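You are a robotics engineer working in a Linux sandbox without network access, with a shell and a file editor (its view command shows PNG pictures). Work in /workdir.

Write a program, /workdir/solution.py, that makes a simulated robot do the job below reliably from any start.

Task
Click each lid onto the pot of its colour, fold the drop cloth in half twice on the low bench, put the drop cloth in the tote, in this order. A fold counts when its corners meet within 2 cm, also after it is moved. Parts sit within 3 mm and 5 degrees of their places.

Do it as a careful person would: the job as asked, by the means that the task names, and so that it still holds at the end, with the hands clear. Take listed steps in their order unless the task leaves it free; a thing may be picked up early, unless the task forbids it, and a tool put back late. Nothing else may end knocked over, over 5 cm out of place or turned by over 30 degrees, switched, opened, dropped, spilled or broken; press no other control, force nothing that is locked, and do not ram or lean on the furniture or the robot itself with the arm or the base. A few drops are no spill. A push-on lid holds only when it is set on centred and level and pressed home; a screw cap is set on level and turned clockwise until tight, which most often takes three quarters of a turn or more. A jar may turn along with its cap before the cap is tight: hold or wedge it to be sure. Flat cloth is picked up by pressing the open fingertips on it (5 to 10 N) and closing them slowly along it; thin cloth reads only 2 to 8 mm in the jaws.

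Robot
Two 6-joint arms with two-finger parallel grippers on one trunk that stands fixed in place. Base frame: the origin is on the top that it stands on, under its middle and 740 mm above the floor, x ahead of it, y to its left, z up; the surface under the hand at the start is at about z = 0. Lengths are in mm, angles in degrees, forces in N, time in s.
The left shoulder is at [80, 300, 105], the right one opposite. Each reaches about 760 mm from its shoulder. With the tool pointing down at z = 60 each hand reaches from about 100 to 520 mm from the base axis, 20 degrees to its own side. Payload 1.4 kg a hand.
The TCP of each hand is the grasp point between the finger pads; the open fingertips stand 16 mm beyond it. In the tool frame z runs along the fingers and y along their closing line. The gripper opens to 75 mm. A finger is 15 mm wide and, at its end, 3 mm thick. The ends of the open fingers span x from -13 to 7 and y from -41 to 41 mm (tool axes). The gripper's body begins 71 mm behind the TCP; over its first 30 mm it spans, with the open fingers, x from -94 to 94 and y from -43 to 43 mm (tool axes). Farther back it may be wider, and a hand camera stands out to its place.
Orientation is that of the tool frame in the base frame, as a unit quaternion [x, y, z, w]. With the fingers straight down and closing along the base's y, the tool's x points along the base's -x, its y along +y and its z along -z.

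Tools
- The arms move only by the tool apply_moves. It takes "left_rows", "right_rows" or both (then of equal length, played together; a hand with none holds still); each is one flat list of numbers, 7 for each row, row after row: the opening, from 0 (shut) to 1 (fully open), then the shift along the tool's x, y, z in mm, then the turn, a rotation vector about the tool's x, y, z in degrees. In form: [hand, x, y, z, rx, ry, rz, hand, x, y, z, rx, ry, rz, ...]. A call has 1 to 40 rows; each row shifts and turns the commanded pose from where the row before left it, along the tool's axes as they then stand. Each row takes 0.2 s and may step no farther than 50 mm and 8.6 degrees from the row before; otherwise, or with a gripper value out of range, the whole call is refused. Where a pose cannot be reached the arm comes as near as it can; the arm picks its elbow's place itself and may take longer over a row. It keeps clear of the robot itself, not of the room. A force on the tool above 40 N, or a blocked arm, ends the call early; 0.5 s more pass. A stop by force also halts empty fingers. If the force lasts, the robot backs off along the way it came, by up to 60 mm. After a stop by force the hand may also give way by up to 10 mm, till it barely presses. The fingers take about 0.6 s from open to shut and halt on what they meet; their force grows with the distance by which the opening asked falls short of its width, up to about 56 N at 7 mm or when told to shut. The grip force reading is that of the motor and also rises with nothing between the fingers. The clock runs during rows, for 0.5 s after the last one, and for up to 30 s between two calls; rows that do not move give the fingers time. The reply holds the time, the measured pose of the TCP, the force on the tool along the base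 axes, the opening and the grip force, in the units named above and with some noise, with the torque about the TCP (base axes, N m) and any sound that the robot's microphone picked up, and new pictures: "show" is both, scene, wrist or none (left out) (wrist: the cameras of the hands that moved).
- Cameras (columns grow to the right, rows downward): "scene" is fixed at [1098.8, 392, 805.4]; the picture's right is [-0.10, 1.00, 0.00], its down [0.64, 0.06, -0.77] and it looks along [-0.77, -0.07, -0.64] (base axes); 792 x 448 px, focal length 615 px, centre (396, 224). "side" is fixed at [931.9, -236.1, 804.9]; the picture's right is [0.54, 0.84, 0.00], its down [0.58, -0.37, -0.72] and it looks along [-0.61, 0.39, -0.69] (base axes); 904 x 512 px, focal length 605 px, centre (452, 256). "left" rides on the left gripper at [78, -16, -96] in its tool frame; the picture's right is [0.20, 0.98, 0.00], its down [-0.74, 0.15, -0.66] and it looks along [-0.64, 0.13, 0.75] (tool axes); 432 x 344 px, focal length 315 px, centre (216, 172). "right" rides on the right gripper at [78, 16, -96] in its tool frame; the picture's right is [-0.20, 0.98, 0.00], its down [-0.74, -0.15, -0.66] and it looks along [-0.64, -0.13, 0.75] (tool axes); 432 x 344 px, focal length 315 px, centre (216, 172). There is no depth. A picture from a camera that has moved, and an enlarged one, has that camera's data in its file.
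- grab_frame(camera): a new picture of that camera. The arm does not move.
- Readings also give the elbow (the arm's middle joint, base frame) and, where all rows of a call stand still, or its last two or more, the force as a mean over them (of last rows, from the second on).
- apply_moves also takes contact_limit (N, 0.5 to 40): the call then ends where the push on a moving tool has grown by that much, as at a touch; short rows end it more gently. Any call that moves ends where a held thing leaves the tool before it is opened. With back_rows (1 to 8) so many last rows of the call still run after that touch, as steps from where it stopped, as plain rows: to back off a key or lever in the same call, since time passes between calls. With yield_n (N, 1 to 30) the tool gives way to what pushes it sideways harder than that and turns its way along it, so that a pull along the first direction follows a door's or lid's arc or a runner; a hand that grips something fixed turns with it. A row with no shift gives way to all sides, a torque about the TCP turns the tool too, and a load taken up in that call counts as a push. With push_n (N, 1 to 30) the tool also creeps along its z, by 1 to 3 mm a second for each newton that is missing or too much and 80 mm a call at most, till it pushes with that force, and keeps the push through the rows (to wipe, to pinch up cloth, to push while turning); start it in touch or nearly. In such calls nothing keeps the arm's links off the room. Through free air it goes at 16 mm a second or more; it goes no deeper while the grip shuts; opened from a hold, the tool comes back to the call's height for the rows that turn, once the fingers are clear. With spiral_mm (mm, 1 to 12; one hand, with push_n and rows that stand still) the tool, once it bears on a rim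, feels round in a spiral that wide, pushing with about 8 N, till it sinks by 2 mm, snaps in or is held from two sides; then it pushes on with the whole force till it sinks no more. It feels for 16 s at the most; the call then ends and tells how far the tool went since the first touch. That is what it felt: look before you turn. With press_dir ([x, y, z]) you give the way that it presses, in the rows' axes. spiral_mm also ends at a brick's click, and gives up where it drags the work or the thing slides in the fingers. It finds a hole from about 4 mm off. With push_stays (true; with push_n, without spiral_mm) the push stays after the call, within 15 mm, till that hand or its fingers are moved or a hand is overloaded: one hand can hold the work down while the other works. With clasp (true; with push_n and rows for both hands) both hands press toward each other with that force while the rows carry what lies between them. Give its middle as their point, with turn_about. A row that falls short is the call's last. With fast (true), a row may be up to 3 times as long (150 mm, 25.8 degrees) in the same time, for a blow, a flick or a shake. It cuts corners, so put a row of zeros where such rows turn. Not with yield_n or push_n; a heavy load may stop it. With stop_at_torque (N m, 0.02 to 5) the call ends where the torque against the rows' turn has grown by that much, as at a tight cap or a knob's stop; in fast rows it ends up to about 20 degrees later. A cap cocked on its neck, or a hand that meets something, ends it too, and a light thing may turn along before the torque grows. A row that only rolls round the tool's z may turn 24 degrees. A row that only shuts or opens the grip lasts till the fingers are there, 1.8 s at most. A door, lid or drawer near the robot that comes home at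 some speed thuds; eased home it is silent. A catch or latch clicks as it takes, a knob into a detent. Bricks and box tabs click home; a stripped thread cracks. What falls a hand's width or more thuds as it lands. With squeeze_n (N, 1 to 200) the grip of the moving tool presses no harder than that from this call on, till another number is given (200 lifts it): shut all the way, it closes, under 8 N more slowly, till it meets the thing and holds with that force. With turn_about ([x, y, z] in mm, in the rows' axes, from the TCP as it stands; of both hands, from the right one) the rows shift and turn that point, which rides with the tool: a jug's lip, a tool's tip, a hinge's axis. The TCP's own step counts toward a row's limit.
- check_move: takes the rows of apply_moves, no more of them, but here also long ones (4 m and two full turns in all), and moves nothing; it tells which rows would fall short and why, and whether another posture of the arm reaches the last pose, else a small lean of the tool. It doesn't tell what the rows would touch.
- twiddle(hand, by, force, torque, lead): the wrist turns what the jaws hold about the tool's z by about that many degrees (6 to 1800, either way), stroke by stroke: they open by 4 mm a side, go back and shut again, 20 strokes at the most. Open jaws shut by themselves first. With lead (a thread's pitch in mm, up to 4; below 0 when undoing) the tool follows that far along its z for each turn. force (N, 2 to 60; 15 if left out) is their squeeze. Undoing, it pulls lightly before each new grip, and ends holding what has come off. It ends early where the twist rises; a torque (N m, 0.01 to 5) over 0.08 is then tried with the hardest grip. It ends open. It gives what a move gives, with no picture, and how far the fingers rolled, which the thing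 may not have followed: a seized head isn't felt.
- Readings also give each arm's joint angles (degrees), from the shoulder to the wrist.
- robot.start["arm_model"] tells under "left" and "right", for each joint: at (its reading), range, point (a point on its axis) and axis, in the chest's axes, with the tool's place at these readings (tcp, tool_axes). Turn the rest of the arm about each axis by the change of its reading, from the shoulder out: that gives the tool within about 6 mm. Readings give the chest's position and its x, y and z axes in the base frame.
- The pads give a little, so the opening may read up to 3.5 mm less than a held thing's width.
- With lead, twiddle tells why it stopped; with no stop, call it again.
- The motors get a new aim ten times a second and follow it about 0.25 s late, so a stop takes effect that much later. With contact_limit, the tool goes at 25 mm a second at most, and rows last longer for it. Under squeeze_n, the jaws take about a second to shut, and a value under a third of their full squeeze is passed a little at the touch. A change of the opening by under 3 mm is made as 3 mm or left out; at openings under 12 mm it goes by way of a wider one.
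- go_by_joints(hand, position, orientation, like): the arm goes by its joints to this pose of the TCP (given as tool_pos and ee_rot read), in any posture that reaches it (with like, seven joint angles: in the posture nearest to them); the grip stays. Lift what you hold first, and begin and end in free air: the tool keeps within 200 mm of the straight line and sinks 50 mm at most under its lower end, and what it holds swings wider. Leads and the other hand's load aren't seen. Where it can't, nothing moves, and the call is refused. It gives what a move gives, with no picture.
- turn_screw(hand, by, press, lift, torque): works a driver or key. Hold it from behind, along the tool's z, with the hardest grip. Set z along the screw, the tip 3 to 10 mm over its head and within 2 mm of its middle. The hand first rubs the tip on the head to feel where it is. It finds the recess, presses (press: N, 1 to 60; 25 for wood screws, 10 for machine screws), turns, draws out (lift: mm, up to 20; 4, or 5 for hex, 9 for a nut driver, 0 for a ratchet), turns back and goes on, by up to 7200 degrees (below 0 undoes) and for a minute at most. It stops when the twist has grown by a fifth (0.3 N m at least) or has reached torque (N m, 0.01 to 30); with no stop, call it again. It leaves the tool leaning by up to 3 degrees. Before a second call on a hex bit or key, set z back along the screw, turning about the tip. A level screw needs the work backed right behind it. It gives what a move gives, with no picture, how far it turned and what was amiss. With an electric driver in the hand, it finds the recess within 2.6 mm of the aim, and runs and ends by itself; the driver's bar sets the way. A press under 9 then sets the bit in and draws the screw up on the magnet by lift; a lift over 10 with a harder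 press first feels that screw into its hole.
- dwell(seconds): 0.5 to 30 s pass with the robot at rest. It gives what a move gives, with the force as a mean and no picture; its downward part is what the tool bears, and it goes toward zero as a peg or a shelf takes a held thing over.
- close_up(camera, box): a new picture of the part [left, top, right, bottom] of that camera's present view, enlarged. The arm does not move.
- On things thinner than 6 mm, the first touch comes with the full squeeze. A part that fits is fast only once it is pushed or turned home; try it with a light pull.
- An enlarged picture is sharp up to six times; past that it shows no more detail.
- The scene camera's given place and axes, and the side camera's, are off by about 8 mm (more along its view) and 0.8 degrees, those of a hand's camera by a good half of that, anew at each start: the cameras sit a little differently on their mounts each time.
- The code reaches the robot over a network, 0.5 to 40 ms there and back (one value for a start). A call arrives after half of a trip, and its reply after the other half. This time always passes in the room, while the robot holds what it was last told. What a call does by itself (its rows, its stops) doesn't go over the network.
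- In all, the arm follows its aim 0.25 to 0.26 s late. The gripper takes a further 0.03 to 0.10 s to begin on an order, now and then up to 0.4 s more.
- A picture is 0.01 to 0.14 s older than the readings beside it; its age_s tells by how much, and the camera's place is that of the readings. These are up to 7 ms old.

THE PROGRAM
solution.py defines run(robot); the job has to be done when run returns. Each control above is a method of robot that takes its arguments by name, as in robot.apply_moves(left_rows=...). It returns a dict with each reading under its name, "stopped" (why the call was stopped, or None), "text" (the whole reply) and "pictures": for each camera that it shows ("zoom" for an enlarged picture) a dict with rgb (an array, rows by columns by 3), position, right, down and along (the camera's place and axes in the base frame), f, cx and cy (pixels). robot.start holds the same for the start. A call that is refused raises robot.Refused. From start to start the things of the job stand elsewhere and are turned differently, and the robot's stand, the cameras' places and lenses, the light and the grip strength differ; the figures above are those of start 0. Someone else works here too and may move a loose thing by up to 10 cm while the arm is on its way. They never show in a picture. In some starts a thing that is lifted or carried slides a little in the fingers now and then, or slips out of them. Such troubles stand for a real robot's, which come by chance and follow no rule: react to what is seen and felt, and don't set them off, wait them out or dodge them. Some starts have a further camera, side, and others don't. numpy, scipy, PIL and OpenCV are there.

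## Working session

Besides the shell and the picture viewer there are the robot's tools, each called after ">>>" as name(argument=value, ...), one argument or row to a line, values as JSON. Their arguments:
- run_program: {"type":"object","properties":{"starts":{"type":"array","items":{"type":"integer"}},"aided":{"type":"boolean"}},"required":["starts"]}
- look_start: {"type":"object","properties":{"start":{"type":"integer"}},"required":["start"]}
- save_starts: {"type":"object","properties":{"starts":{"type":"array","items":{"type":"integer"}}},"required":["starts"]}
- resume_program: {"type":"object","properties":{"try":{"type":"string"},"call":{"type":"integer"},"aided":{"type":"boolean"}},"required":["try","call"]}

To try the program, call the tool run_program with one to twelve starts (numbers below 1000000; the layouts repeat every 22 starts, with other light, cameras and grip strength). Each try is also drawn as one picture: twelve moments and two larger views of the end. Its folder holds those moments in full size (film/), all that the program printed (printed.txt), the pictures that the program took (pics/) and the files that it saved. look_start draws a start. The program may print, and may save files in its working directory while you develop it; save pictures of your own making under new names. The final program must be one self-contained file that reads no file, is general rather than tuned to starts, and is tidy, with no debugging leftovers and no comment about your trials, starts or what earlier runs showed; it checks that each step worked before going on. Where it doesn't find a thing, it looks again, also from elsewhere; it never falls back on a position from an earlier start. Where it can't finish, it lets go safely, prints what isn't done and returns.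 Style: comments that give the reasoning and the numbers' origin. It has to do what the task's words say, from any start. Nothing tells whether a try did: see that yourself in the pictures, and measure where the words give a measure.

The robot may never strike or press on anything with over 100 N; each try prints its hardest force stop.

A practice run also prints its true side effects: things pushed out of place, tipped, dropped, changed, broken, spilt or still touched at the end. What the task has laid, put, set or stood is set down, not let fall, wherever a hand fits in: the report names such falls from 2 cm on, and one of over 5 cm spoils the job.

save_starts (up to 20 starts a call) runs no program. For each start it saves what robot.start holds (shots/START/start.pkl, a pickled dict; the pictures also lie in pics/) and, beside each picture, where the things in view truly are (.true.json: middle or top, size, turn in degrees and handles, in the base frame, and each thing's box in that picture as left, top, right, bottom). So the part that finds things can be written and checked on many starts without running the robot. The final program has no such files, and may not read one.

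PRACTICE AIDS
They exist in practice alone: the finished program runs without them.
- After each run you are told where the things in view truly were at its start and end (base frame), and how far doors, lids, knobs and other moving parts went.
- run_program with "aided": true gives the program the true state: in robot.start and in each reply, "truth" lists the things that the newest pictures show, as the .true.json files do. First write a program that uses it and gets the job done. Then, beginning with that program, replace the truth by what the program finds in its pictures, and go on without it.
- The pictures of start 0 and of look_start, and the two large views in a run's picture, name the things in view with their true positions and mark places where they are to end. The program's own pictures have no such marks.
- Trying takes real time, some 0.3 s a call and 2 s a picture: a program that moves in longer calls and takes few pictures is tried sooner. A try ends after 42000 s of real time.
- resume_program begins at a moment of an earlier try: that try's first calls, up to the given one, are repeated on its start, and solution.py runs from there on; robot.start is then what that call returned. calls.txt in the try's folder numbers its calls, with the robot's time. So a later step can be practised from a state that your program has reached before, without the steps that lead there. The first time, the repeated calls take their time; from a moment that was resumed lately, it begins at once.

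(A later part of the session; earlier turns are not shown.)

View /workdir/runs/021_start16/film.png

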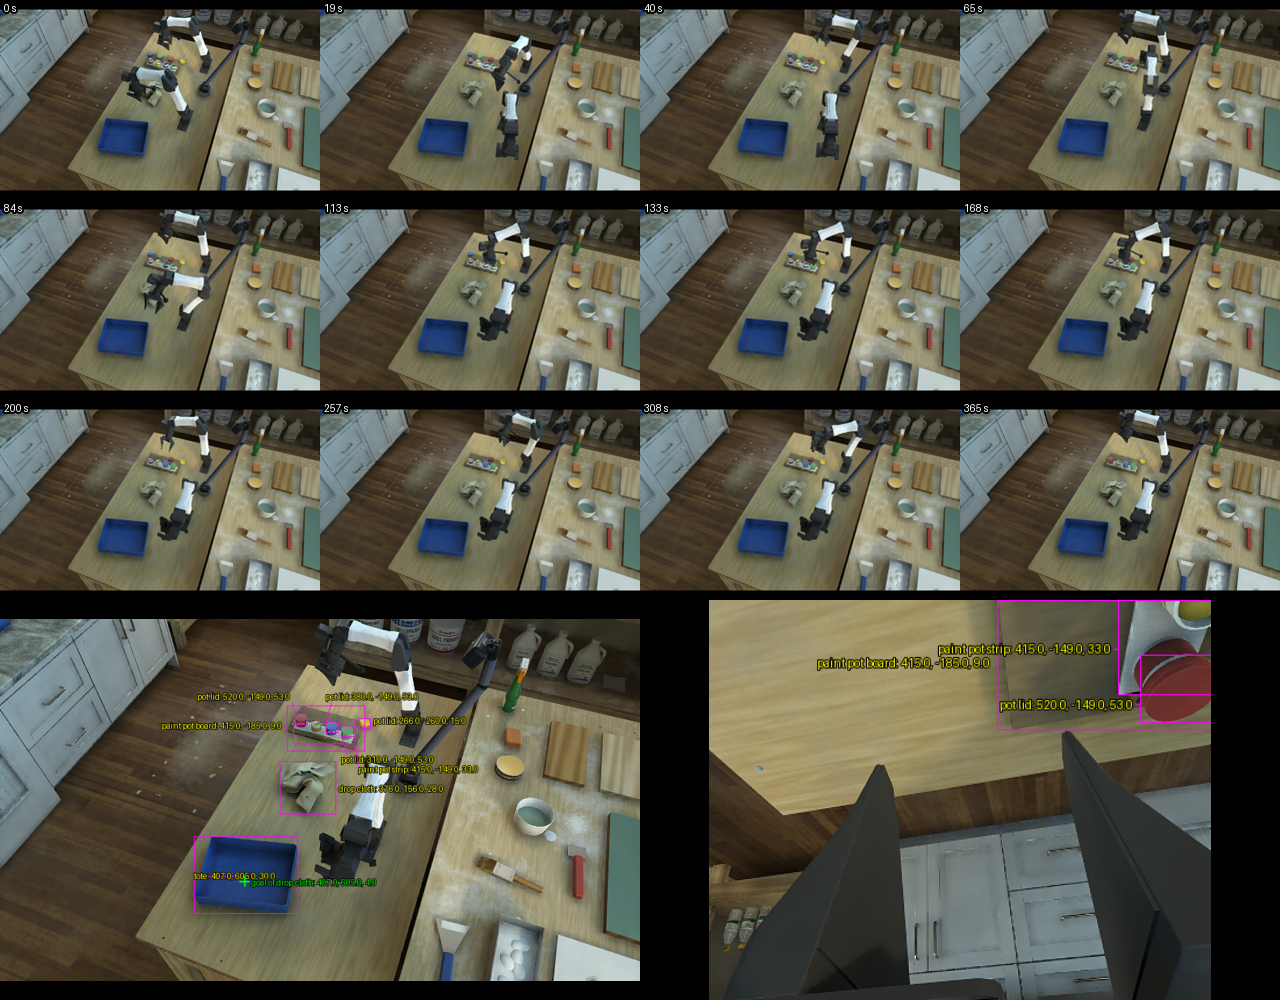

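```bash
cd /workdir; cat > exp/e4.py <<'EOF'
def rows_to(arm,path):
    p,r=arm.forward(path);out=[]
    for k in range(len(path)-1): out+=[1.0,*((p[k+1]-p[k])@r[k]),*(to_rotvec(r[k].T@r[k+1])/DEG)]
    return [float(x) for x in out]
def main(robot):
    m=Mover(robot);rng=np.random.default_rng(1);res=[]
    a=m.right
    while len(res)<150:
        tip=a.base*[1,1,0]+along(rng.uniform(-60,120)*DEG)*rng.uniform(60,240)+UP*rng.uniform(0,160)
        tool=tool_axes(heading(tip-a.base)+rng.uniform(-100,100)*DEG,rng.uniform(-35,45)*DEG,rng.uniform(-20,20)*DEG)
        q=a.for_tip(tip,tool)
        if a.room_in_joints(q)<2*DEG or m.clearance(a,q)>45: continue
        path=np.linspace(a.reading,q,41)
        r=robot.check_move(right_rows=rows_to(a,path));res.append(('own',path,None,r['text']))
    while len(res)<330:
        mid=np.array([rng.uniform(200,500),rng.uniform(-250,300),rng.uniform(10,150)]);d=along(rng.uniform(30,150)*DEG)*rng.uniform(10,90)
        qs=[]
        for a in m.arms:
            tip=mid+a.side*d
            qs.append(a.for_tip(tip,tool_axes(heading(tip-a.base)+rng.uniform(-90,90)*DEG,rng.uniform(-10,50)*DEG,rng.uniform(-30,30)*DEG)))
        if min(a.room_in_joints(q) for a,q in zip(m.arms,qs))<2*DEG or m.gap_between(m.left,qs[0],qs[1])>-10: continue
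        ps=[np.linspace(a.reading,q,41) for a,q in zip(m.arms,qs)]
        r=robot.check_move(left_rows=rows_to(m.left,ps[0]),right_rows=rows_to(m.right,ps[1]));res.append(('two',ps[0],ps[1],r['text']))
    pickle.dump(res,open('probe.pkl','wb'))
    for r in res[::40]: print(r[3][:500])
EOF
python3 build.py exp/e4.py
```

```text
(no output)
```

>>> run_program(
  starts=[0],
  aided=true,
)

```text
start 0: the program ran to its end; ended at 10 s after 330 calls; force stops 0; side effects: none; picture: runs/022_start0/film.png
truly, at the start (base frame, mm): pot lid middle [405.0, -89.0, 19.0], turned 90.0 degrees; pot lid middle [483.0, -112.0, 19.0], turned 87.0 degrees; pot lid middle [245.0, -89.0, 19.0], turned 90.0 degrees; pot lid middle [325.0, -89.0, 19.0], turned 90.0 degrees; drop cloth middle [383.0, 276.0, 29.0], its own corners [[292.0, 377.0, 1.0], [366.0, 292.0, 1.0], [316.0, 182.0, 6.0], [492.0, 251.0, 2.0]], 16% lying open; low bench top [200.0, 330.0, 0.0], turned 90.0 degrees; tote top [348.0, 734.0, 4.0], turned 92.0 degrees; paint pot board middle [365.0, -35.0, 9.0], turned 90.0 degrees; paint pot strip middle [365.0, 1.0, 33.0], turned 90.0 degrees
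truly, at the end (base frame, mm): pot lid middle [405.0, -89.0, 19.0], turned 90.0 degrees; pot lid middle [483.0, -112.0, 19.0], turned 87.0 degrees; pot lid middle [245.0, -89.0, 19.0], turned 90.0 degrees; pot lid middle [325.0, -89.0, 19.0], turned 90.0 degrees; drop cloth middle [383.0, 276.0, 29.0], its own corners [[292.0, 377.0, 1.0], [366.0, 292.0, 1.0], [316.0, 182.0, 6.0], [492.0, 251.0, 2.0]], 16% lying open; low bench top [200.0, 330.0, 0.0], turned 90.0 degrees; tote top [348.0, 734.0, 4.0], turned 92.0 degrees; paint pot board middle [365.0, -35.0, 9.0], turned 90.0 degrees; paint pot strip middle [365.0, 1.0, 33.0], turned 90.0 degrees
every row is in reach
every row is in reach
every row is in reach
every row is in reach
every row is in reach
left hand would fall short: row 40 (row 40: the arm would meet the other arm; short by 8.0 mm and 2.0 degrees; another posture of the arm reaches the last pose)
right hand would fall short: row 33, 34, 35, 36, 37, 38, 39 (row 33: the arm would meet the robot's body; short by 4.0 mm and 1.0 degrees; no clear posture reaches the last pose from here; it does with the tool turned by [10.0, -4.0, 11.0] degrees about the base axes)
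every row is in reach
every row is in reach
left hand would fall short: row 35, 36, 37, 38 (row 35: the arm would meet the other arm; short by 9.0 mm and 1.0 degrees; another posture of the arm reaches the last pose)
```

```bash
cd /workdir/dev; cat > an10.py <<'EOF'
from lib import *
import pickle,re
from replay import records
np.set_printoptions(precision=0,suppress=True,linewidth=200)
class R: start=records('022')[0][2]
m=Mover(R)
res=pickle.load(open('../runs/022_start0/probe.pkl','rb'))
own=[];ok=[];two=[];tok=[]
for kind,p,p2,t in res:
    f=re.findall(r'\(row (\d+): ([^;]*);',t)
    n=min([int(x[0]) for x in f],default=None)
    if kind=='own':
        a=m.right;g=m.clearance(a,p,touch=50)
        if n is None: ok.append(g.min())
        else: own.append((g[n],f[0][1],p[n]/DEG,a.bulk(p[n])[0][11]-a.base*[1,1,0]))
    else:
        g=np.array([m.gap_between(m.left,x,y) for x,y in zip(p,p2)])+30
        if n is None: tok.append(g.min())
        else: two.append((g[n],[x[1] for x in f]))
print('ok',np.sort(ok))
for o in sorted(own,key=lambda o:o[0]): print('%.0f'%o[0],o[1][-12:],o[2],o[3],'cam r %.0f'%norm(o[3][:2]))
print('two ok',np.sort(tok));print('two bad',np.sort([t[0] for t in two if any('other' in x for x in t[1])]))
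EOF
python3 an10.py
```

```text
ok [-73. -42. -30. -30. -26. -24. -19. -18. -17. -11.  -7.  -5.  -4.  -4.   5.   6.   6.   6.   7.   8.   8.   8.   8.   9.  10.  11.  13.  13.  13.  13.  14.  15.  16.  16.  17.  19.  19.  20.  21.
  21.  21.  22.  22.  24.  24.  24.  24.  25.  25.  27.  27.  27.  28.  28.  30.  30.  30.  30.  31.  31.  32.  34.  35.  35.  36.  36.  37.  38.  38.  39.  39.  41.  42.  42.  42.  42.  43.  46.
  47.  54.  55.  55.  56.  56.  57.  58.  60.  62.  62.  63.  67.  67.  70.  78.]
-62 robot's body [102.  -4.  11. -12. -17.   3.] [-21. 140. 248.] cam r 142
-47 robot's body [  5. -55.  55. -31.   3.  34.] [ 32. -49. 137.] cam r 58
-44 robot's body [100.   5.  37. -21. -21.  26.] [ 41. 121. 177.] cam r 128
-44 robot's body [105.  -2.  18.  -8. -11.  52.] [ 52. 178. 252.] cam r 185
-40 robot's body [100.   0.  38. -23.  -7. -72.] [-142.  167.  122.] cam r 220
-29 robot's body [102. -19.  28. -25.  17.  40.] [ 16. 135. 193.] cam r 136
-28 robot's body [ 97. -11.  11.  -6.  16.  78.] [ 68. 203. 248.] cam r 214
-26 robot's body [ 83.   3.  26. -14.  24. -17.] [-57. 148. 222.] cam r 159
-24 robot's body [ 91.  11.  18. -12.  -6.  25.] [ 40. 162. 202.] cam r 167
-13 robot's body [ 45. -50.  56. -21.   9. -13.] [-44.  31. 150.] cam r 54
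-12 robot's body [ 86.  -7.  31. -25.  15.   9.] [ -5. 115. 180.] cam r 115
-12 robot's body [ 79.  -1.  33. -40.  13.   6.] [ 10. 152. 135.] cam r 153
-9 robot's body [ 54. -36.  45. -11. -12. -12.] [-19.  19. 188.] cam r 27
-8 robot's body [-67. -17.  44. -17.  12.  20.] [  6. -47. 180.] cam r 47
-7 robot's body [-41. -59.  50. -15.   3. -11.] [  9.  49. 164.] cam r 50
-4 robot's body [-25. -30.  42. -15.   2.   5.] [ 27.  -5. 195.] cam r 28
-3 robot's body [ 24. -42.  51. -34. -18. -15.] [ 43.  46. 138.] cam r 64
-3 robot's body [ 53. -30.  43. -19.   5.   9.] [ 17.  29. 185.] cam r 33
-3 robot's body [ 49. -58.  53. -17.  24.  58.] [ 63. -19. 138.] cam r 66
-2 robot's body [ -1. -30.  45. -30.  14.  10.] [ 57.   9. 162.] cam r 58
-2 robot's body [ 65. -17.  44. -24.  17.  18.] [ 28.  54. 161.] cam r 61
-1 robot's body [-19. -24.  48. -31. -14.  -8.] [ 65.  -6. 142.] cam r 66
-1 robot's body [-40. -27.  44. -28.   8.  14.] [ 41. -41. 163.] cam r 58
-1 robot's body [ 35. -37.  49. -17. -13. -72.] [ 27. 144. 155.] cam r 147
-0 robot's body [-33. -40.  39.  -5.  17.  12.] [ -4.  16. 220.] cam r 16
0 robot's body [113. -46.  51. -17. -11. -49.] [-99.  10. 158.] cam r 99
1 robot's body [ 46. -33.  46.  -8.  16.  92.] [143.   6. 159.] cam r 143
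1 robot's body [ -2. -39.  54. -24. -13.  41.] [ 22. -82. 168.] cam r 85
2 robot's body [ 48. -32.  47. -14.  15.  36.] [ 45. -10. 172.] cam r 47
2 robot's body [-62. -16.  44. -21.  15.  25.] [  9. -59. 167.] cam r 59
2 robot's body [  6. -34.  49. -39.  -6.   2.] [ 68.  11. 139.] cam r 69
2 robot's body [ 51.  -8.  44. -18.  -4.  20.] [ 61.  27. 175.] cam r 67
3 robot's body [ 67. -38.  45. -12.  11.  53.] [ 82.   4. 179.] cam r 82
3 robot's body [ 32. -45.  58. -28. -18. -81.] [ 58. 149. 126.] cam r 160
3 robot's body [ -5. -22.  43. -26. -17.   1.] [ 60. -12. 166.] cam r 61
3 robot's body [ -9. -21.  46. -23. -16.  13.] [ 41. -37. 171.] cam r 55
4 robot's body [ 26. -33.  51. -41. -11.   7.] [ 68.  21. 134.] cam r 71
5 robot's body [ 96. -73.  66. -33. -18. -40.] [-69.  39.  91.] cam r 79
5 robot's body [  5. -17.  47. -15.  -5. -41.] [ 57.  92. 165.] cam r 108
7 robot's body [-42. -25.  49. -35.  26.  28.] [ 49. -55. 129.] cam r 74
9 robot's body [ 17. -24.  44. -10.   8. -47.] [ 37. 125. 208.] cam r 130
11 robot's body [-22.  -3.  44. -28. -10.   3.] [ 72. -32. 144.] cam r 78
12 robot's body [ 45.   5.  48. -25.  -7.  24.] [ 80.  21. 145.] cam r 83
13 robot's body [-57. -28.  50. -18.  -7. -31.] [ 78.   6. 160.] cam r 78
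14 robot's body [ 35.   2.  52. -30. -20.  24.] [ 82.  -9. 140.] cam r 83
14 robot's body [-67. -31.  43. -11.   4. -34.] [ 96.  -6. 207.] cam r 97
14 robot's body [-85. -24.  42.  -8.  11. -12.] [ 55. -22. 219.] cam r 59
17 robot's body [ 79. -43.  66. -38. -32. -51.] [-40.  84.  61.] cam r 92
19 robot's body [ 54. -29.  50. -24.  15. -51.] [-47. 137. 189.] cam r 144
19 robot's body [-58. -19.  47. -19.   6. -17.] [ 74. -11. 177.] cam r 75
20 robot's body [ 108.  -28.   52.  -20.  -37. -106.] [-104.  152.   93.] cam r 184
22 robot's body [ 61. -24.  48. -19.  15. -32.] [-54.  92. 193.] cam r 106
23 robot's body [-78.  -5.  45. -21.  15. -10.] [ 66. -60. 173.] cam r 89
24 robot's body [-70.  -5.  41. -12.  14. -10.] [ 72. -49. 202.] cam r 87
24 robot's body [ 68. -44.  62. -58.   1.  21.] [58. 71. 92.] cam r 91
43 robot's body [ 73. -12.  41. -16.  14.  67.] [115.  78. 150.] cam r 139
two ok [-62. -55. -48. -48. -48. -42. -40. -38. -36. -36. -36. -36. -35. -33. -24. -23. -23. -23. -22. -22. -21. -21. -20. -20. -20. -19. -19. -19. -19. -18. -18. -18. -18. -18. -18. -18. -17. -17. -17.
 -17. -17. -16. -16. -15. -15. -15. -15. -14. -14. -13. -13. -13. -13. -12. -12. -12. -11. -11. -10. -10. -10.  -9.  -9.  -9.  -8.  -8.  -7.  -7.  -7.  -6.  -4.  -4.  -4.  -0.   1.   2.   2.   2.
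   2.   2.   4.   4.   6.   7.   7.   9.   9.  10.  10.  11.  11.  12.  12.  14.  14.  15.  16.  16.  17.  17.  18.  19.]
two bad [-40. -31. -27. -27. -26. -26. -22. -22. -17. -17. -17. -17. -16. -15. -15. -15. -15. -15. -13. -13. -12. -11. -11. -11. -10. -10.  -9.  -9.  -9.  -8.  -7.  -7.  -6.  -6.  -6.  -6.  -5.  -4.  -4.
  -2.  -2.  -1.  -1.  -1.  -1.  -0.  -0.  -0.   1.   3.   3.   3.   3.   3.   3.   4.   4.   5.   5.   6.   6.   7.   8.   9.  10.  11.  11.  12.  14.  14.  15.  15.  16.  16.  18.  18.  23.  28.]
```

```bash
cd /workdir; python3 - <<'EOF'
from sub import *
b='b_motion.py'
between(b,"        # The trunk is a post on a foot.","    def gap_between",'''        # The trunk is a post on a foot. A higher bench with bottles stands behind it. The
        # radii include the 25 mm or so by which check_move keeps off the robot's own parts.
        origin = np.zeros(3)
        gap = np.minimum(gap, post_distance(centres, origin, 85, 115))
        gap = np.minimum(gap, post_distance(centres, origin, 50, 1500))
        gap = np.minimum(gap, centres[..., 0] + 140)
        gap = np.minimum(gap, post_distance(centres, self.other(arm).base, 75, 170))
        own = post_distance(centres[..., LINK_SPHERES:, :], arm.base, 78, 170)
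        upper = norm(centres[..., LINK_SPHERES:, None, :] - centres[..., None, 1:4, :])
        own = np.minimum(own, upper.min(-1) - 62)
        # The two spheres at the shoulder never leave the arm's own foot.
        return np.minimum((gap - radii)[..., 2:].min(-1), (own - radii[LINK_SPHERES:]).min(-1))

''')
e='e_lids.py'
sub(e,'''                gap = self.clearance(arm, q[0], LID_JAW, ignore, touch=4)
''','''                gap = self.clearance(arm, q[:2], LID_JAW, ignore, touch=4).min(0)
''')
sub(e,'''            total = costs[0][:, None]''','''            # A retry takes the lid another way.
            for tried_arm, tried_lean, tried_yaw in tried:
                costs[0] += 15 * (tried_arm is arm and abs(tried_lean - lean) < 8 * DEG) * (
                    np.abs(yaws - tried_yaw) < 25 * DEG)
            total = costs[0][:, None]''')
sub(e,"def plan_lid(self, lid, pot):","def plan_lid(self, lid, pot, tried):")
sub(e,"def fit_lid(self, colour):","def fit_lid(self, colour, tried):")
sub(e,"self.plan_lid(lid, pot)\n","self.plan_lid(lid, pot, tried)\n        tried.append((arm, lean, yaw))\n")
sub(e,"            for tries_left in (3, 2, 1, 0):","            tried = []\n            for tries_left in range(5, -1, -1):")
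sub(e,"self.fit_lid(colour)","self.fit_lid(colour, tried)")
EOF
python3 build.py exp/e3.py; cd dev; python3 an10.py | cut -c1-100 | awk 'NR<4 || $1>-5' | head -30;  python3 -c "
from dbg import *
G,m,s=upto('021_start16',49)
for c in m.lids:
  a,l,y,y2=m.plan_lid(m.lids[c],m.pots[c],[]);print(c,a.name,np.degrees([l,y,y2]))
"
```

```text
ok [-73. -62. -46. -44. -41. -39. -38. -30. -30. -25. -24. -24. -22. -21. -21. -20. -19. -17. -17. -
  -4.  -3.  -3.  -2.  -1.  -0.   1.   1.   2.   2.   3.   3.   4.   5.   6.   6.   6.   7.   8.  10.
  35.  36.  36.  37.  38.  39.  42.  49.  50.  53.  55.  55.  56.  62.  62.  67.]
-4 robot's body [-70.  -5.  41. -12.  14. -10.] [ 72. -49. 202.] cam r 87
-4 robot's body [ 68. -44.  62. -58.   1.  21.] [58. 71. 92.] cam r 91
15 robot's body [ 73. -12.  41. -16.  14.  67.] [115.  78. 150.] cam r 139
two ok [-62. -55. -48. -48. -48. -42. -40. -38. -36. -36. -36. -36. -35. -33. -24. -23. -23. -23. -2
   2.   2.   4.   4.   6.   7.   7.   9.   9.  10.  10.  11.  11.  12.  12.  14.  14.  15.  16.  16.
two bad [-40. -31. -27. -27. -26. -26. -22. -22. -17. -17. -17. -17. -16. -15. -15. -15. -15. -15. -
  -2.  -2.  -1.  -1.  -1.  -1.  -0.  -0.  -0.   1.   3.   3.   3.   3.   3.   3.   4.   4.   5.   5.Traceback (most recent call last):
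  File "<string>", line 3, in <module>
    G,m,s=upto('021_start16',49)
          ~~~~^^^^^^^^^^^^^^^^^^
  File "/workdir/dev/dbg.py", line 12, in upto
    try: g['run'](R)
         ~~~~~~~~^^^
  File "/workdir/solution.py", line 1591, in run
    main(robot if type(robot).__name__ == 'Replay' else Recorder(robot))
    ~~~~^^^^^^^^^^^^^^^^^^^^^^^^^^^^^^^^^^^^^^^^^^^^^^^^^^^^^^^^^^^^^^^^
  File "/workdir/solution.py", line 1602, in main
    m=LidFitter(robot);m.survey();note('surveyed')
                       ~~~~~~~~^^
  File "/workdir/solution.py", line 1300, in survey
    self.calibrate(arm, board)
    ~~~~~~~~~~~~~~^^^^^^^^^^^^
  File "/workdir/solution.py", line 1245, in calibrate
    shot = self.hand_shot(arm)
  File "/workdir/dev/dbg.py", line 10, in hand_shot
    box['m']=m;box['s']=hs(m,arm);return box['s']
                        ~~^^^^^^^
  File "/workdir/solution.py", line 1129, in hand_shot
    return HandShot(self.reply["pictures"][arm.name], arm, self.other(arm))
                    ~~~~~~~~~~~~~~~~~~~~~~^^^^^^^^^^
KeyError: 'left'
```

```bash
cd /workdir; ls runs/013_start14/pics | head -70 | tr '\n' ' '; cat runs/013_start14/printed.txt | cut -c1-250 | head -60; cat dev/cam.py; cat exp/e1.py
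```

```text
000_left.json 000_left.png 000_right.json 000_right.png 000_scene.json 000_scene.png 000_side.json 000_side.png 002_scene.json 002_scene.png 003_side.json 003_side.png 004_zoom.json 004_zoom.png 005_zoom.json 005_zoom.png 006_zoom.json 006_zoom.png 007_zoom.json 007_zoom.png 009_right.json 009_right.png 012_right.json 012_right.png 014_right.json 014_right.png 017_right.json 017_right.png 020_right.json 020_right.png 022_right.json 022_right.png 025_right.json 025_right.png 027_right.json 027_right.png 030_right.json 030_right.png 033_right.json 033_right.png Traceback (most recent call last):
  File "<frozen runpy>", line 203, in _run_module_as_main
  File "<frozen runpy>", line 88, in _run_code
  File "solution.py", line 1260, in run
    m.survey()
    ~~~~~~~~^^
  File "solution.py", line 1224, in survey
    self.calibrate(arm, board)
    ~~~~~~~~~~~~~~^^^^^^^^^^^^
  File "solution.py", line 1185, in calibrate
    raise Trouble(f"the {arm.name} hand's camera finds too little to calibrate on")
<run_path>.Trouble: the left hand's camera finds too little to calibrate on
import numpy as np, json, cv2
class View:
    def __init__(s,p):
        s.rgb=p.get('rgb');s.c=np.array(p['position'],float)
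        M=np.array([p['right'],p['down'],p['along']],float);u,_,v=np.linalg.svd(M);s.M=u@v
        s.f,s.cx,s.cy=p['f'],p['cx'],p['cy']
    def px(s,P):
        q=(np.asarray(P,float)-s.c)@s.M.T
        return np.stack([s.cx+s.f*q[...,0]/q[...,2]-.5,s.cy+s.f*q[...,1]/q[...,2]-.5],-1)
    def ray(s,uv):
        uv=np.asarray(uv,float)
        d=np.stack([(uv[...,0]+.5-s.cx)/s.f,(uv[...,1]+.5-s.cy)/s.f,np.ones(uv.shape[:-1])],-1)@s.M
        return d/np.linalg.norm(d,axis=-1,keepdims=True)
    def on(s,uv,z=0):
        d=s.ray(uv);return s.c+d*((z-s.c[2])/d[...,2])[...,None]
    def box(s,P,pad=0):
        u=s.px(P).reshape(-1,2);H,W=s.rgb.shape[:2]
        lo=np.maximum(u.min(0)-pad,0);hi=np.minimum(u.max(0)+pad,[W,H])
        return [int(lo[0]),int(lo[1]),int(np.ceil(hi[0])),int(np.ceil(hi[1]))]
def load(path):
    path=path.replace('.png','')
    p=json.load(open(path+'.json'));p['rgb']=cv2.imread(path+'.png')[:,:,::-1].copy();return View(p)
def cube(c,r):
    r=np.ones(3)*r
    return np.array(c)+np.array([[i,j,k] for i in(-1,1) for j in(-1,1) for k in(-1,1)])*r
def sheet(ims,cols,path,w=None):
    H=max(i.shape[0] for i in ims);W=max(i.shape[1] for i in ims)
    out=np.zeros((H*((len(ims)+cols-1)//cols),W*cols,3),np.uint8)
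    for k,i in enumerate(ims):
        if i.ndim==2: i=np.dstack([i]*3)
        out[k//cols*H:k//cols*H+i.shape[0],k%cols*W:k%cols*W+i.shape[1]]=i
    if w and out.shape[1]>w: out=cv2.resize(out,None,fx=w/out.shape[1],fy=w/out.shape[1],interpolation=cv2.INTER_AREA)
    cv2.imwrite(path,out[:,:,::-1])
def run(robot):
    m=Mover(robot);arm=m.right;rng=np.random.default_rng(0)
    for k in range(7):
        p=np.array([rng.uniform(250,580),rng.uniform(-500,-250),110.])
        az=heading(p-arm.base);r=norm((p-arm.base)[:2])
        R=tool_axes(az+rng.uniform(-.5,.5)*(r<400),max(10,(r-330)/5.5)*DEG)
        q=arm.for_tip(p+[0,0,50],R)
        m.travel(arm,q);print('travel',r.round(),arm.tip-p-[0,0,50],(arm.q-q)/DEG)
        m.straight(arm,p-R@TIP,R,speed=80,rest=1);print('  down',arm.tip-p,(arm.q-arm.for_tip(p,R))/DEG)
        for i in range(3):
            m.nudge(arm,p-arm.tip);print('  nudge',arm.tip-p)
        p=p+rng.uniform(-2,2,3)
        for i in range(3):
            m.nudge(arm,p-arm.tip);print('  nudge2',arm.tip-p)
    place,R=arm.forward(arm.reading)
    r=robot.go_by_joints(hand='right',position=place.tolist(),orientation=Rotation.from_matrix(R).as_quat().tolist());print(m.reply['clock'],r['text'])
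```

View /workdir/runs/013_start14/film.png

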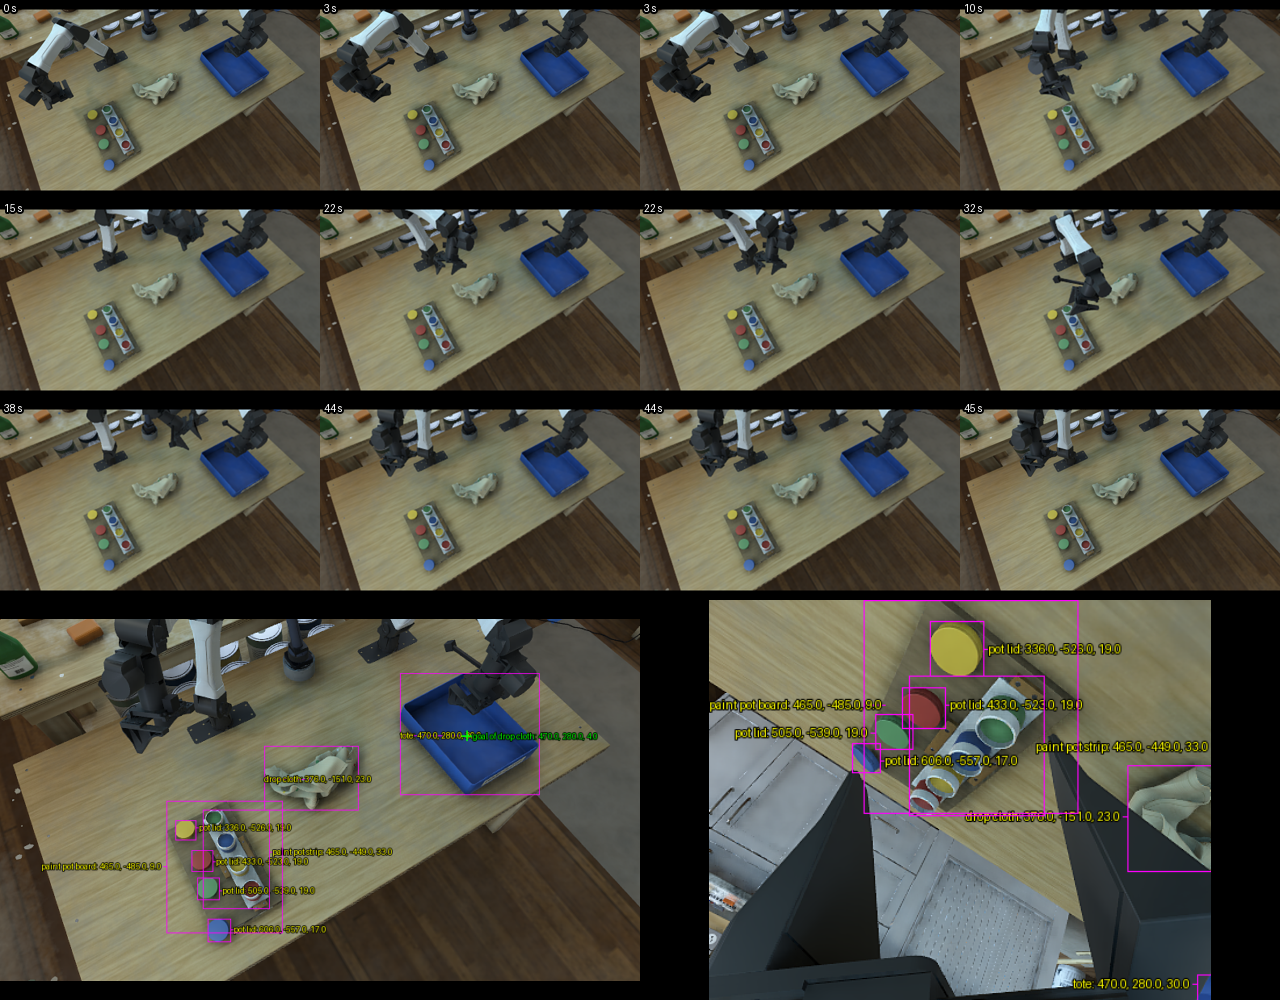

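```bash
cd /workdir/dev; cat ../runs/007_start14/printed.txt | cut -c1-220 | head -40;  cat ../runs/008_start14/printed.txt | cut -c1-220 | head -50; python3 pics.py 008_start14 '' 5
```

```text
[[ 318.  -49.    7.]
 [ 354. -150.    1.]
 [ 272. -235.    1.]
 [ 443. -167.   43.]]
low t=6.9 right pos [ 276.1 -228.8  101.2] off [-3.9 -1.8 79.2] rot [0.4 0.3 0.5] F [-2.6, -0.8, -0.4] open 45.0 0.0
press t=8.5 right pos [ 280.9 -226.9   92.1] off [ 0.9  0.1 70.1] rot [ 0.7 -0.7  0.4] F [-0.4, -0.6, 0.8] open 45.0 0.0
shut t=10.7 right pos [ 281.5 -226.9   74.8] off [ 1.5  0.1 52.8] rot [ 0.6 -0.6  0.2] F [0.2, -0.2, 1.8] open 0.0 43.8
rest t=11.9 right pos [ 281.9 -226.8   74.6] off [ 1.9  0.2 52.6] rot [ 0.6 -0.7  0.2] F [0.9, -0.1, 0.6] open 0.0 44.0
up t=13.6 right pos [ 376.1 -173.   190.8] off [-3.9 -3.  -9.2] rot [-0.6  1.4 -0.2] F [-0.7, -1.8, -1.1] open 0.0 44.2
up [[318.0, -49.0, 7.0], [354.0, -150.0, 1.0], [272.0, -235.0, 1.0], [443.0, -167.0, 43.0]] 0.15 70.0
up t=18.1 right pos [ 403.4 -166.7  605.6] off [  3.4   3.3 -14.4] rot [-1.   2.1 -0.1] F [-0.9, -0.8, -2.1] open 0.0 43.9
top [[318.0, -49.0, 7.0], [354.0, -150.0, 1.0], [272.0, -235.0, 1.0], [443.0, -167.0, 43.0]] 0.15 70.0
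laid [[318.0, -49.0, 7.0], [354.0, -150.0, 1.0], [272.0, -235.0, 1.0], [443.0, -167.0, 43.0]] 0.15 70.0
[[ 318.  -49.    7.]
 [ 354. -150.    1.]
 [ 272. -235.    1.]
 [ 443. -167.   43.]]
low t=7.9 right pos [ 279.5 -227.    27.5] off [-0.5  0.   5.5] rot [ 0.6 -0.   0.3] F [0.0, -0.7, 0.3] open 45.0 0.1
press t=9.5 right pos [ 282.5 -226.3   19. ] off [ 2.5  0.7 -3. ] rot [ 0.8 -0.7  0.4] F [-1.0, -0.5, 5.9] open 44.9 0.0
shut t=11.9 right pos [ 284.  -230.9   18.1] off [ 4.  -3.9 -3.9] rot [-1.1 -1.3  0.3] F [0.2, -1.5, 7.1] open 0.0 53.4
rest t=13.1 right pos [ 283.9 -231.    18.1] off [ 3.9 -4.  -3.9] rot [-1.1 -1.3  0.3] F [-0.2, -1.6, 7.7] open 0.0 53.5
up t=16.0 right pos [ 379.6 -174.9  177.7] off [ -0.4  -4.9 -22.3] rot [-0.5  3.9 -0.4] F [0.1, -1.4, -2.0] open 0.0 53.4
up [[318.0, -49.0, 6.0], [353.0, -150.0, 1.0], [385.0, -126.0, 73.0], [461.0, -123.0, 1.0]] 0.13 183.0
up t=20.3 right pos [ 408.8 -177.8  595.6] off [  8.8  -7.8 -24.4] rot [-0.4  3.5 -0.1] F [-2.1, -0.4, -2.6] open 0.0 53.9
top [[440.0, -106.0, 101.0], [492.0, -198.0, 153.0], [387.0, -154.0, 507.0], [485.0, -171.0, 429.0]] 0.09 622.0
laid [[435.0, -10.0, 1.0], [481.0, -108.0, 1.0], [381.0, -325.0, 23.0], [484.0, -324.0, 1.0]] 0.23 106.0
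12
```

View /workdir/view/a.png

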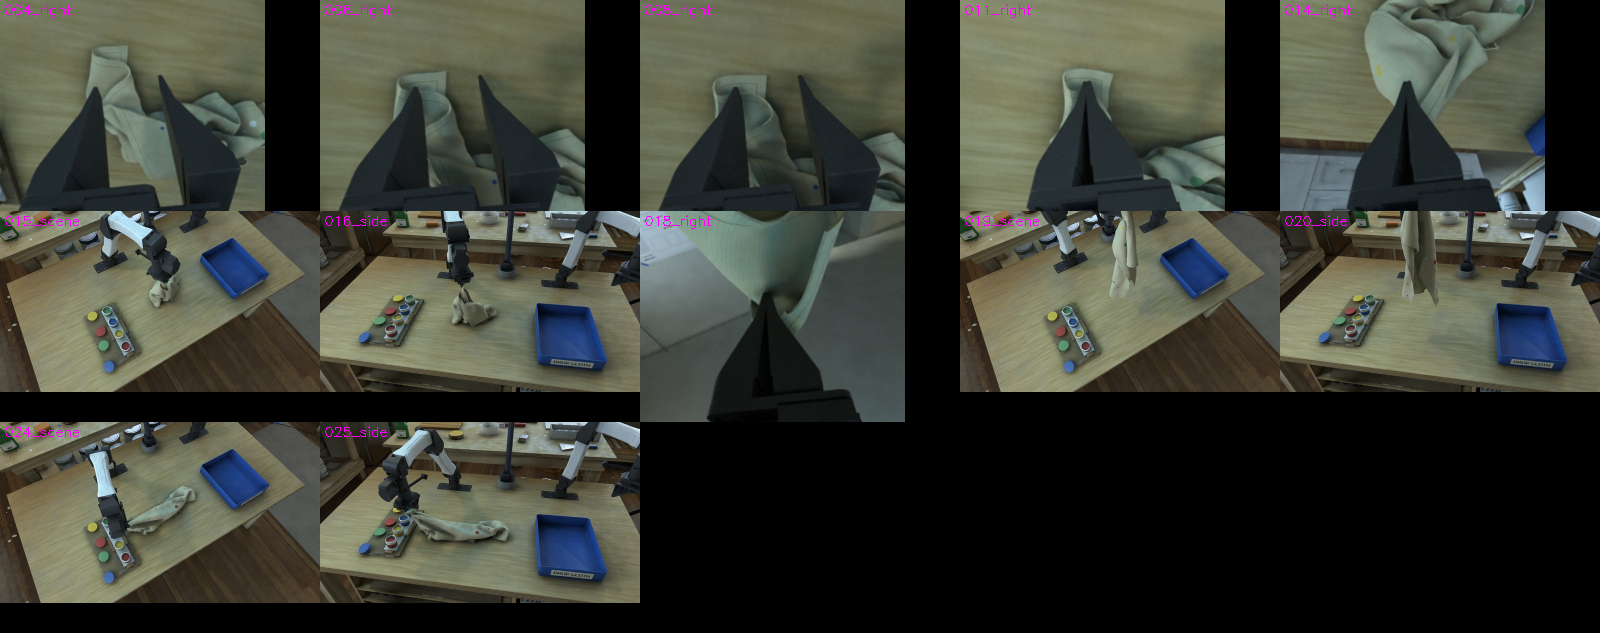

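```bash
cd /workdir; cat >> dev/devtools.py <<'EOF'
class _P(pickle.Pickler):
    def persistent_id(s, o):
        if isinstance(o, type) and globals().get(o.__name__) is o and o.__module__ == _P.__module__: return o.__name__
        if isinstance(o, Recorder): return 'robot'
def save(m):
    m.sightings = []
    for s in [*m.wide.values(), *m.mounts.values()]: s.__dict__.pop('scores', None); s.__dict__.pop('tints', None)
    _P(open('state.pkl', 'wb')).dump(m.__dict__)
def load(robot, run, kind):
    import glob
    class U(pickle.Unpickler):
        def persistent_load(s, n): return robot if n == 'robot' else globals()[n]
    d = U(open(glob.glob('/workdir/runs/%s*/state.pkl' % run)[0], 'rb')).load()
    m = kind.__new__(kind); m.__dict__.update(d); return m
def cloth(m, text=''):
    t = [t for t in m.robot.truth if t['name'] == 'drop cloth']
    if not t: print(text, 'cloth not in view'); return None
    c = np.array(t[0]['own_corners']); print(text, 't=%.0f' % m.reply['clock'], c.astype(int).tolist(), 'sides', norm(c - np.roll(c, -1, 0)), 'open', t[0]['lies_open'], 'top', t[0]['top_z']); return c
def peek(m, text='', box=None):
    n = 'side' if 'side' in m.wide else 'scene'
    m.robot.grab_frame(camera=n); return cloth(m, text)
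EOF
cat > src/f_hands.py <<'EOF'


# ----------------------------------------------------------------------------
# Handling cloth: where the fingertips go matters, the hand's attitude less
# ----------------------------------------------------------------------------

def posture(arm, tip, wish, seed, rounds=4):
    """Joint angles near the seed that bring the fingertips there, with the tool's axes as
    near to the wish as the joints' ranges let them be."""
    q = seed.copy()
    low, high = arm.true_angles(arm.low + 12 * DEG), arm.true_angles(arm.high - 12 * DEG)
    for _ in range(rounds):
        points, axes, tool = arm.chain(q)
        at = points[6] + tool @ TIP
        excess = np.clip(q, low, high) - q
        # Weights in mm per radian: attitude, joint ends, size of the step.
        slopes = np.vstack([np.cross(axes, at - points[:6]).T, 8 * axes.T,
                            np.diag(40.0 * (excess != 0)), 6 * np.eye(6)])
        misfit = np.r_[tip - at, 8 * to_rotvec(wish @ tool.T), 40 * excess, np.zeros(6)]
        step = np.linalg.lstsq(slopes, misfit, rcond=None)[0]
        q += step / max(1, np.abs(step).max() / (4 * DEG))
    return q


def through(stops, count):
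    """So many points on each leg of the way through these stops."""
    return np.vstack([np.linspace(a, b, count + 1)[1:] for a, b in zip(stops, stops[1:])])


class Hands(LidFitter):
    def tip_path(self, arm, tips, wish=None):
        """A joint path along these fingertip places. The attitude goes over to the wish."""
        q, tool = arm.q, arm.pose[1]
        wishes = pose_line((q[:3], tool), (q[:3], tool if wish is None else wish), len(tips) + 1)[1]
        path = [q]
        for tip, axes in zip(tips, wishes[1:]):
            path.append(posture(arm, tip, axes, path[-1]))
        place, tool = arm.forward(np.array(path[1:]))
        if norm(place + tool @ TIP - tips).max() > 12:
            raise Trouble(f"the {arm.name} arm cannot reach")
        return np.array(path)

    def carry(self, ways, wishes=None, speed=150.0, rest=0):
        """Moves these arms' fingertips together through their stops."""
        paths = {arm: self.tip_path(arm, through([arm.tip, *stops], max(4, 48 // len(stops))),
                                    (wishes or {}).get(arm)) for arm, stops in ways.items()}
        return self.follow(paths, speed, rest)

    def plan_pinch(self, arm, place, opening, closing=None, other_q=None):
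        """The best tool axes for a pinch there and their cost; closing is a wished heading
        of the closing line."""
        yaw, lean = grid(heading(place - arm.base) + np.arange(-110, 111, 10) * DEG,
                         np.arange(-20, 41, 5) * DEG)
        tools = tool_axes(yaw, lean)
        q = np.array([arm.for_tip(place + up * UP, tools) for up in (0, 50)])
        room = arm.room_in_joints(q).min(0) / DEG
        cost = np.maximum(14 - room, 0) + np.abs(lean / DEG - 10) / 6 + np.abs(q[0, :, 5])
        if closing is not None:
            cost += 8 * np.abs(np.cos(yaw - closing))
        cost[room < 3] = np.inf
        near = np.argsort(cost)[:min(np.isfinite(cost).sum(), 120)]
        if len(near):
            gap = np.minimum(self.clearance(arm, q[:, near], opening, touch=30).min(0),
                             self.gap_between(arm, q[:, near], other_q).min(0))
            cost = np.where(gap > 4, cost[near] + np.maximum(25 - gap, 0) / 3, np.inf)
        if not len(near) or np.isinf(cost.min()):
            return None, np.inf
        return tools[near[cost.argmin()]], cost.min()

    def squeeze_on(self, arm, place, tool, force=7.0):
        """From just above: presses the open fingertips on the cloth and shuts them slowly."""
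        self.straight(arm, place + 7 * UP - tool @ TIP, tool, speed=50, rest=1)
        self.settle(arm, place + 6 * UP, 3, 3)
        self.dip(arm, arm.tip[2] - place[2])
        rest = arm.aim
        self.bear(arm, -force * UP, rest)
        note('pressed', arm.tip - place, self.reply[arm.name + '_force'], 'level', np.arcsin(arm.pose[1][2, 1]) / DEG)
        self.set_jaws({arm: 0}, 10)
        self.bear(arm, 0 * UP, rest, 2)
        note('shut', arm.tip - place, arm.opening, arm.squeeze)
EOF
cat > exp/c0.py <<'EOF'
def main(robot):
    m=Hands(robot);m.survey();note('surveyed')
    for a in m.arms:
        m.set_jaws({a:0},5);m.wait(a,2);a.empty=a.squeeze;print(a.name,a.squeeze,a.opening)
    peek(m);save(m)
EOF
python3 build.py exp/c0.py
```

```text
(no output)
```

>>> run_program(
  starts=[0,14],
  aided=true,
)

```text
start 0: the program ran to its end; ended at 78 s after 44 calls; force stops 0; side effects: none; picture: runs/023_start0/film.png
truly, at the start (base frame, mm): pot lid middle [405.0, -89.0, 19.0], turned 90.0 degrees; pot lid middle [483.0, -112.0, 19.0], turned 87.0 degrees; pot lid middle [245.0, -89.0, 19.0], turned 90.0 degrees; pot lid middle [325.0, -89.0, 19.0], turned 90.0 degrees; drop cloth middle [383.0, 276.0, 29.0], its own corners [[292.0, 377.0, 1.0], [366.0, 292.0, 1.0], [316.0, 182.0, 6.0], [492.0, 251.0, 2.0]], 16% lying open; low bench top [200.0, 330.0, 0.0], turned 90.0 degrees; tote top [348.0, 734.0, 4.0], turned 92.0 degrees; paint pot board middle [365.0, -35.0, 9.0], turned 90.0 degrees; paint pot strip middle [365.0, 1.0, 33.0], turned 90.0 degrees
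truly, at the end (base frame, mm): pot lid middle [405.0, -89.0, 19.0], turned 90.0 degrees; pot lid middle [483.0, -112.0, 19.0], turned 87.0 degrees; pot lid middle [245.0, -89.0, 19.0], turned 90.0 degrees; pot lid middle [325.0, -89.0, 19.0], turned 90.0 degrees; drop cloth middle [383.0, 276.0, 29.0], its own corners [[292.0, 377.0, 1.0], [366.0, 292.0, 1.0], [316.0, 182.0, 6.0], [492.0, 251.0, 2.0]], 16% lying open; low bench top [200.0, 330.0, 0.0], turned 90.0 degrees; tote top [348.0, 734.0, 4.0], turned 92.0 degrees; paint pot board middle [365.0, -35.0, 9.0], turned 90.0 degrees; paint pot strip middle [365.0, 1.0, 33.0], turned 90.0 degrees
left 42.9 0.0
right 43.2 0.0
 t=78 [[292, 377, 1], [366, 292, 1], [316, 182, 6], [492, 251, 2]] sides [112.7 120.9 189.1 236.4] open 0.16 top 94.0

start 14: the program ran to its end; ended at 98 s after 52 calls; force stops 0; side effects: none; picture: runs/023_start14/film.png
truly, at the start (base frame, mm): pot lid middle [505.0, -539.0, 19.0], turned 90.0 degrees; pot lid middle [606.0, -557.0, 17.0], turned -102.0 degrees; pot lid middle [336.0, -526.0, 19.0], turned 15.0 degrees; pot lid middle [433.0, -523.0, 19.0], turned -173.0 degrees; drop cloth middle [376.0, -151.0, 23.0], its own corners [[318.0, -49.0, 7.0], [354.0, -150.0, 1.0], [272.0, -235.0, 1.0], [443.0, -167.0, 43.0]], 15% lying open; low bench top [300.0, -120.0, 0.0], turned 90.0 degrees; tote top [470.0, 280.0, 4.0], turned 91.0 degrees; tote middle [470.0, 280.0, 30.0], turned 91.0 degrees; paint pot board middle [465.0, -485.0, 9.0], turned 90.0 degrees; paint pot strip middle [465.0, -449.0, 33.0], turned 90.0 degrees
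truly, at the end (base frame, mm): pot lid middle [505.0, -539.0, 19.0], turned 90.0 degrees; pot lid middle [606.0, -557.0, 17.0], turned -102.0 degrees; pot lid middle [336.0, -526.0, 19.0], turned 15.0 degrees; pot lid middle [433.0, -523.0, 19.0], turned -173.0 degrees; drop cloth middle [376.0, -151.0, 23.0], its own corners [[318.0, -49.0, 7.0], [354.0, -150.0, 1.0], [272.0, -235.0, 1.0], [443.0, -167.0, 43.0]], 15% lying open; low bench top [300.0, -120.0, 0.0], turned 90.0 degrees; tote top [470.0, 280.0, 4.0], turned 91.0 degrees; tote middle [470.0, 280.0, 30.0], turned 91.0 degrees; paint pot strip middle [465.0, -449.0, 33.0], turned 90.0 degrees; paint pot board middle [465.0, -485.0, 9.0], turned 90.0 degrees
left 44.8 0.0
right 44.1 0.0
 t=98 [[318, -49, 7], [354, -150, 1], [272, -235, 1], [443, -167, 43]] sides [107.4 118.1 188.8 175.6] open 0.15 top 70.0
```

```bash
cd /workdir; cat > exp/util.py <<'EOF'
def V(*a): return np.array(a,float)
def pinch_at(m,arm,place,opening=34,closing=None,force=7,look=True):
    tool,cost=m.plan_pinch(arm,place,opening,closing);print('pinch',arm.name,place,'cost %.1f'%cost,'lean %.0f'%(np.arccos(-tool[2,2])/DEG),'closing %.0f'%(heading(tool[:,1])/DEG))
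    m.set_jaws({arm:opening},2)
    keep=m.things;m.travel(arm,arm.for_tip(place+50*UP,tool))
    if look: m.hand_shot(arm)
    m.squeeze_on(arm,place,tool,force)
    if look: m.hand_shot(arm)
    print('  squeeze %.1f'%(arm.squeeze-arm.empty),arm.opening)
def both(m,text=''):
    for n in m.wide: m.robot.grab_frame(camera=n)
    return cloth(m,text)
def hang(arm,place): return tool_axes(heading(place-arm.base),75*DEG)
EOF
cat > exp/c1.py <<'EOF'
def main(robot):
    m=load(robot,'023_start14',Hands);a=m.right
    pinch_at(m,a,V(376,-160,12),60,force=5)
    p=V(400,-150,600)
    m.carry({a:[a.tip+100*UP,p]},{a:hang(a,p)},200,3);c=both(m,'hanging')
    low=c[c[:,2].argmin()];drop=low[2]
    m.carry({a:[p-(drop-10)*UP,p-(drop+130)*UP+[0,-170,0]]},None,120,2);c=both(m,'tail')
    save(m)
EOF
cat exp/util.py exp/c1.py > exp/_x.py; python3 build.py exp/_x.py; cat > mk.sh <<'EOF'
cd /workdir; cat exp/util.py - > exp/_x.py; python3 build.py exp/_x.py
EOF
```

```text
(no output)
```

>>> resume_program(
  try="023_start14",
  call=52,
  aided=true,
)

```text
start 14: the program ran to its end; ended at 128 s after 17 calls; force stops 0; side effects: drop cloth is still touched; picture: runs/024_start14/film.png
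truly, at the start (base frame, mm): pot lid middle [505.0, -539.0, 19.0], turned 90.0 degrees; pot lid middle [606.0, -557.0, 17.0], turned -102.0 degrees; pot lid middle [336.0, -526.0, 19.0], turned 15.0 degrees; pot lid middle [433.0, -523.0, 19.0], turned -173.0 degrees; drop cloth middle [376.0, -151.0, 23.0], its own corners [[318.0, -49.0, 7.0], [354.0, -150.0, 1.0], [272.0, -235.0, 1.0], [443.0, -167.0, 43.0]], 15% lying open; low bench top [300.0, -120.0, 0.0], turned 90.0 degrees; tote top [470.0, 280.0, 4.0], turned 91.0 degrees; tote middle [470.0, 280.0, 30.0], turned 91.0 degrees; paint pot board middle [465.0, -485.0, 9.0], turned 90.0 degrees; paint pot strip middle [465.0, -449.0, 33.0], turned 90.0 degrees
truly, at the end (base frame, mm): pot lid middle [505.0, -539.0, 19.0], turned 90.0 degrees; pot lid middle [606.0, -557.0, 17.0], turned -102.0 degrees; pot lid middle [336.0, -526.0, 19.0], turned 15.0 degrees; pot lid middle [433.0, -523.0, 19.0], turned -173.0 degrees; drop cloth middle [420.0, -282.0, 99.0], its own corners [[479.0, -167.0, 1.0], [395.0, -198.0, 1.0], [401.0, -319.0, 1.0], [394.0, -347.0, 225.0]], 12% lying open; low bench top [300.0, -120.0, 0.0], turned 90.0 degrees; tote top [470.0, 280.0, 4.0], turned 91.0 degrees; tote middle [470.0, 280.0, 30.0], turned 91.0 degrees; paint pot strip middle [465.0, -449.0, 33.0], turned 90.0 degrees; paint pot board middle [465.0, -485.0, 9.0], turned 90.0 degrees
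pinch right [ 376. -160.   12.] cost 0.0 lean 10 closing 115
  squeeze -36.4 8.2
hanging t=121 [[462, -146, 291], [398, -126, 344], [395, -173, 423], [392, -185, 656]] sides [ 85.5  92.  233.3 373.7] open 0.06 top 672.0
tail t=127 [[479, -167, 1], [395, -198, 1], [401, -319, 1], [394, -347, 225]] sides [ 89.5 121.1 225.9 299.7] open 0.12 top 243.0
```

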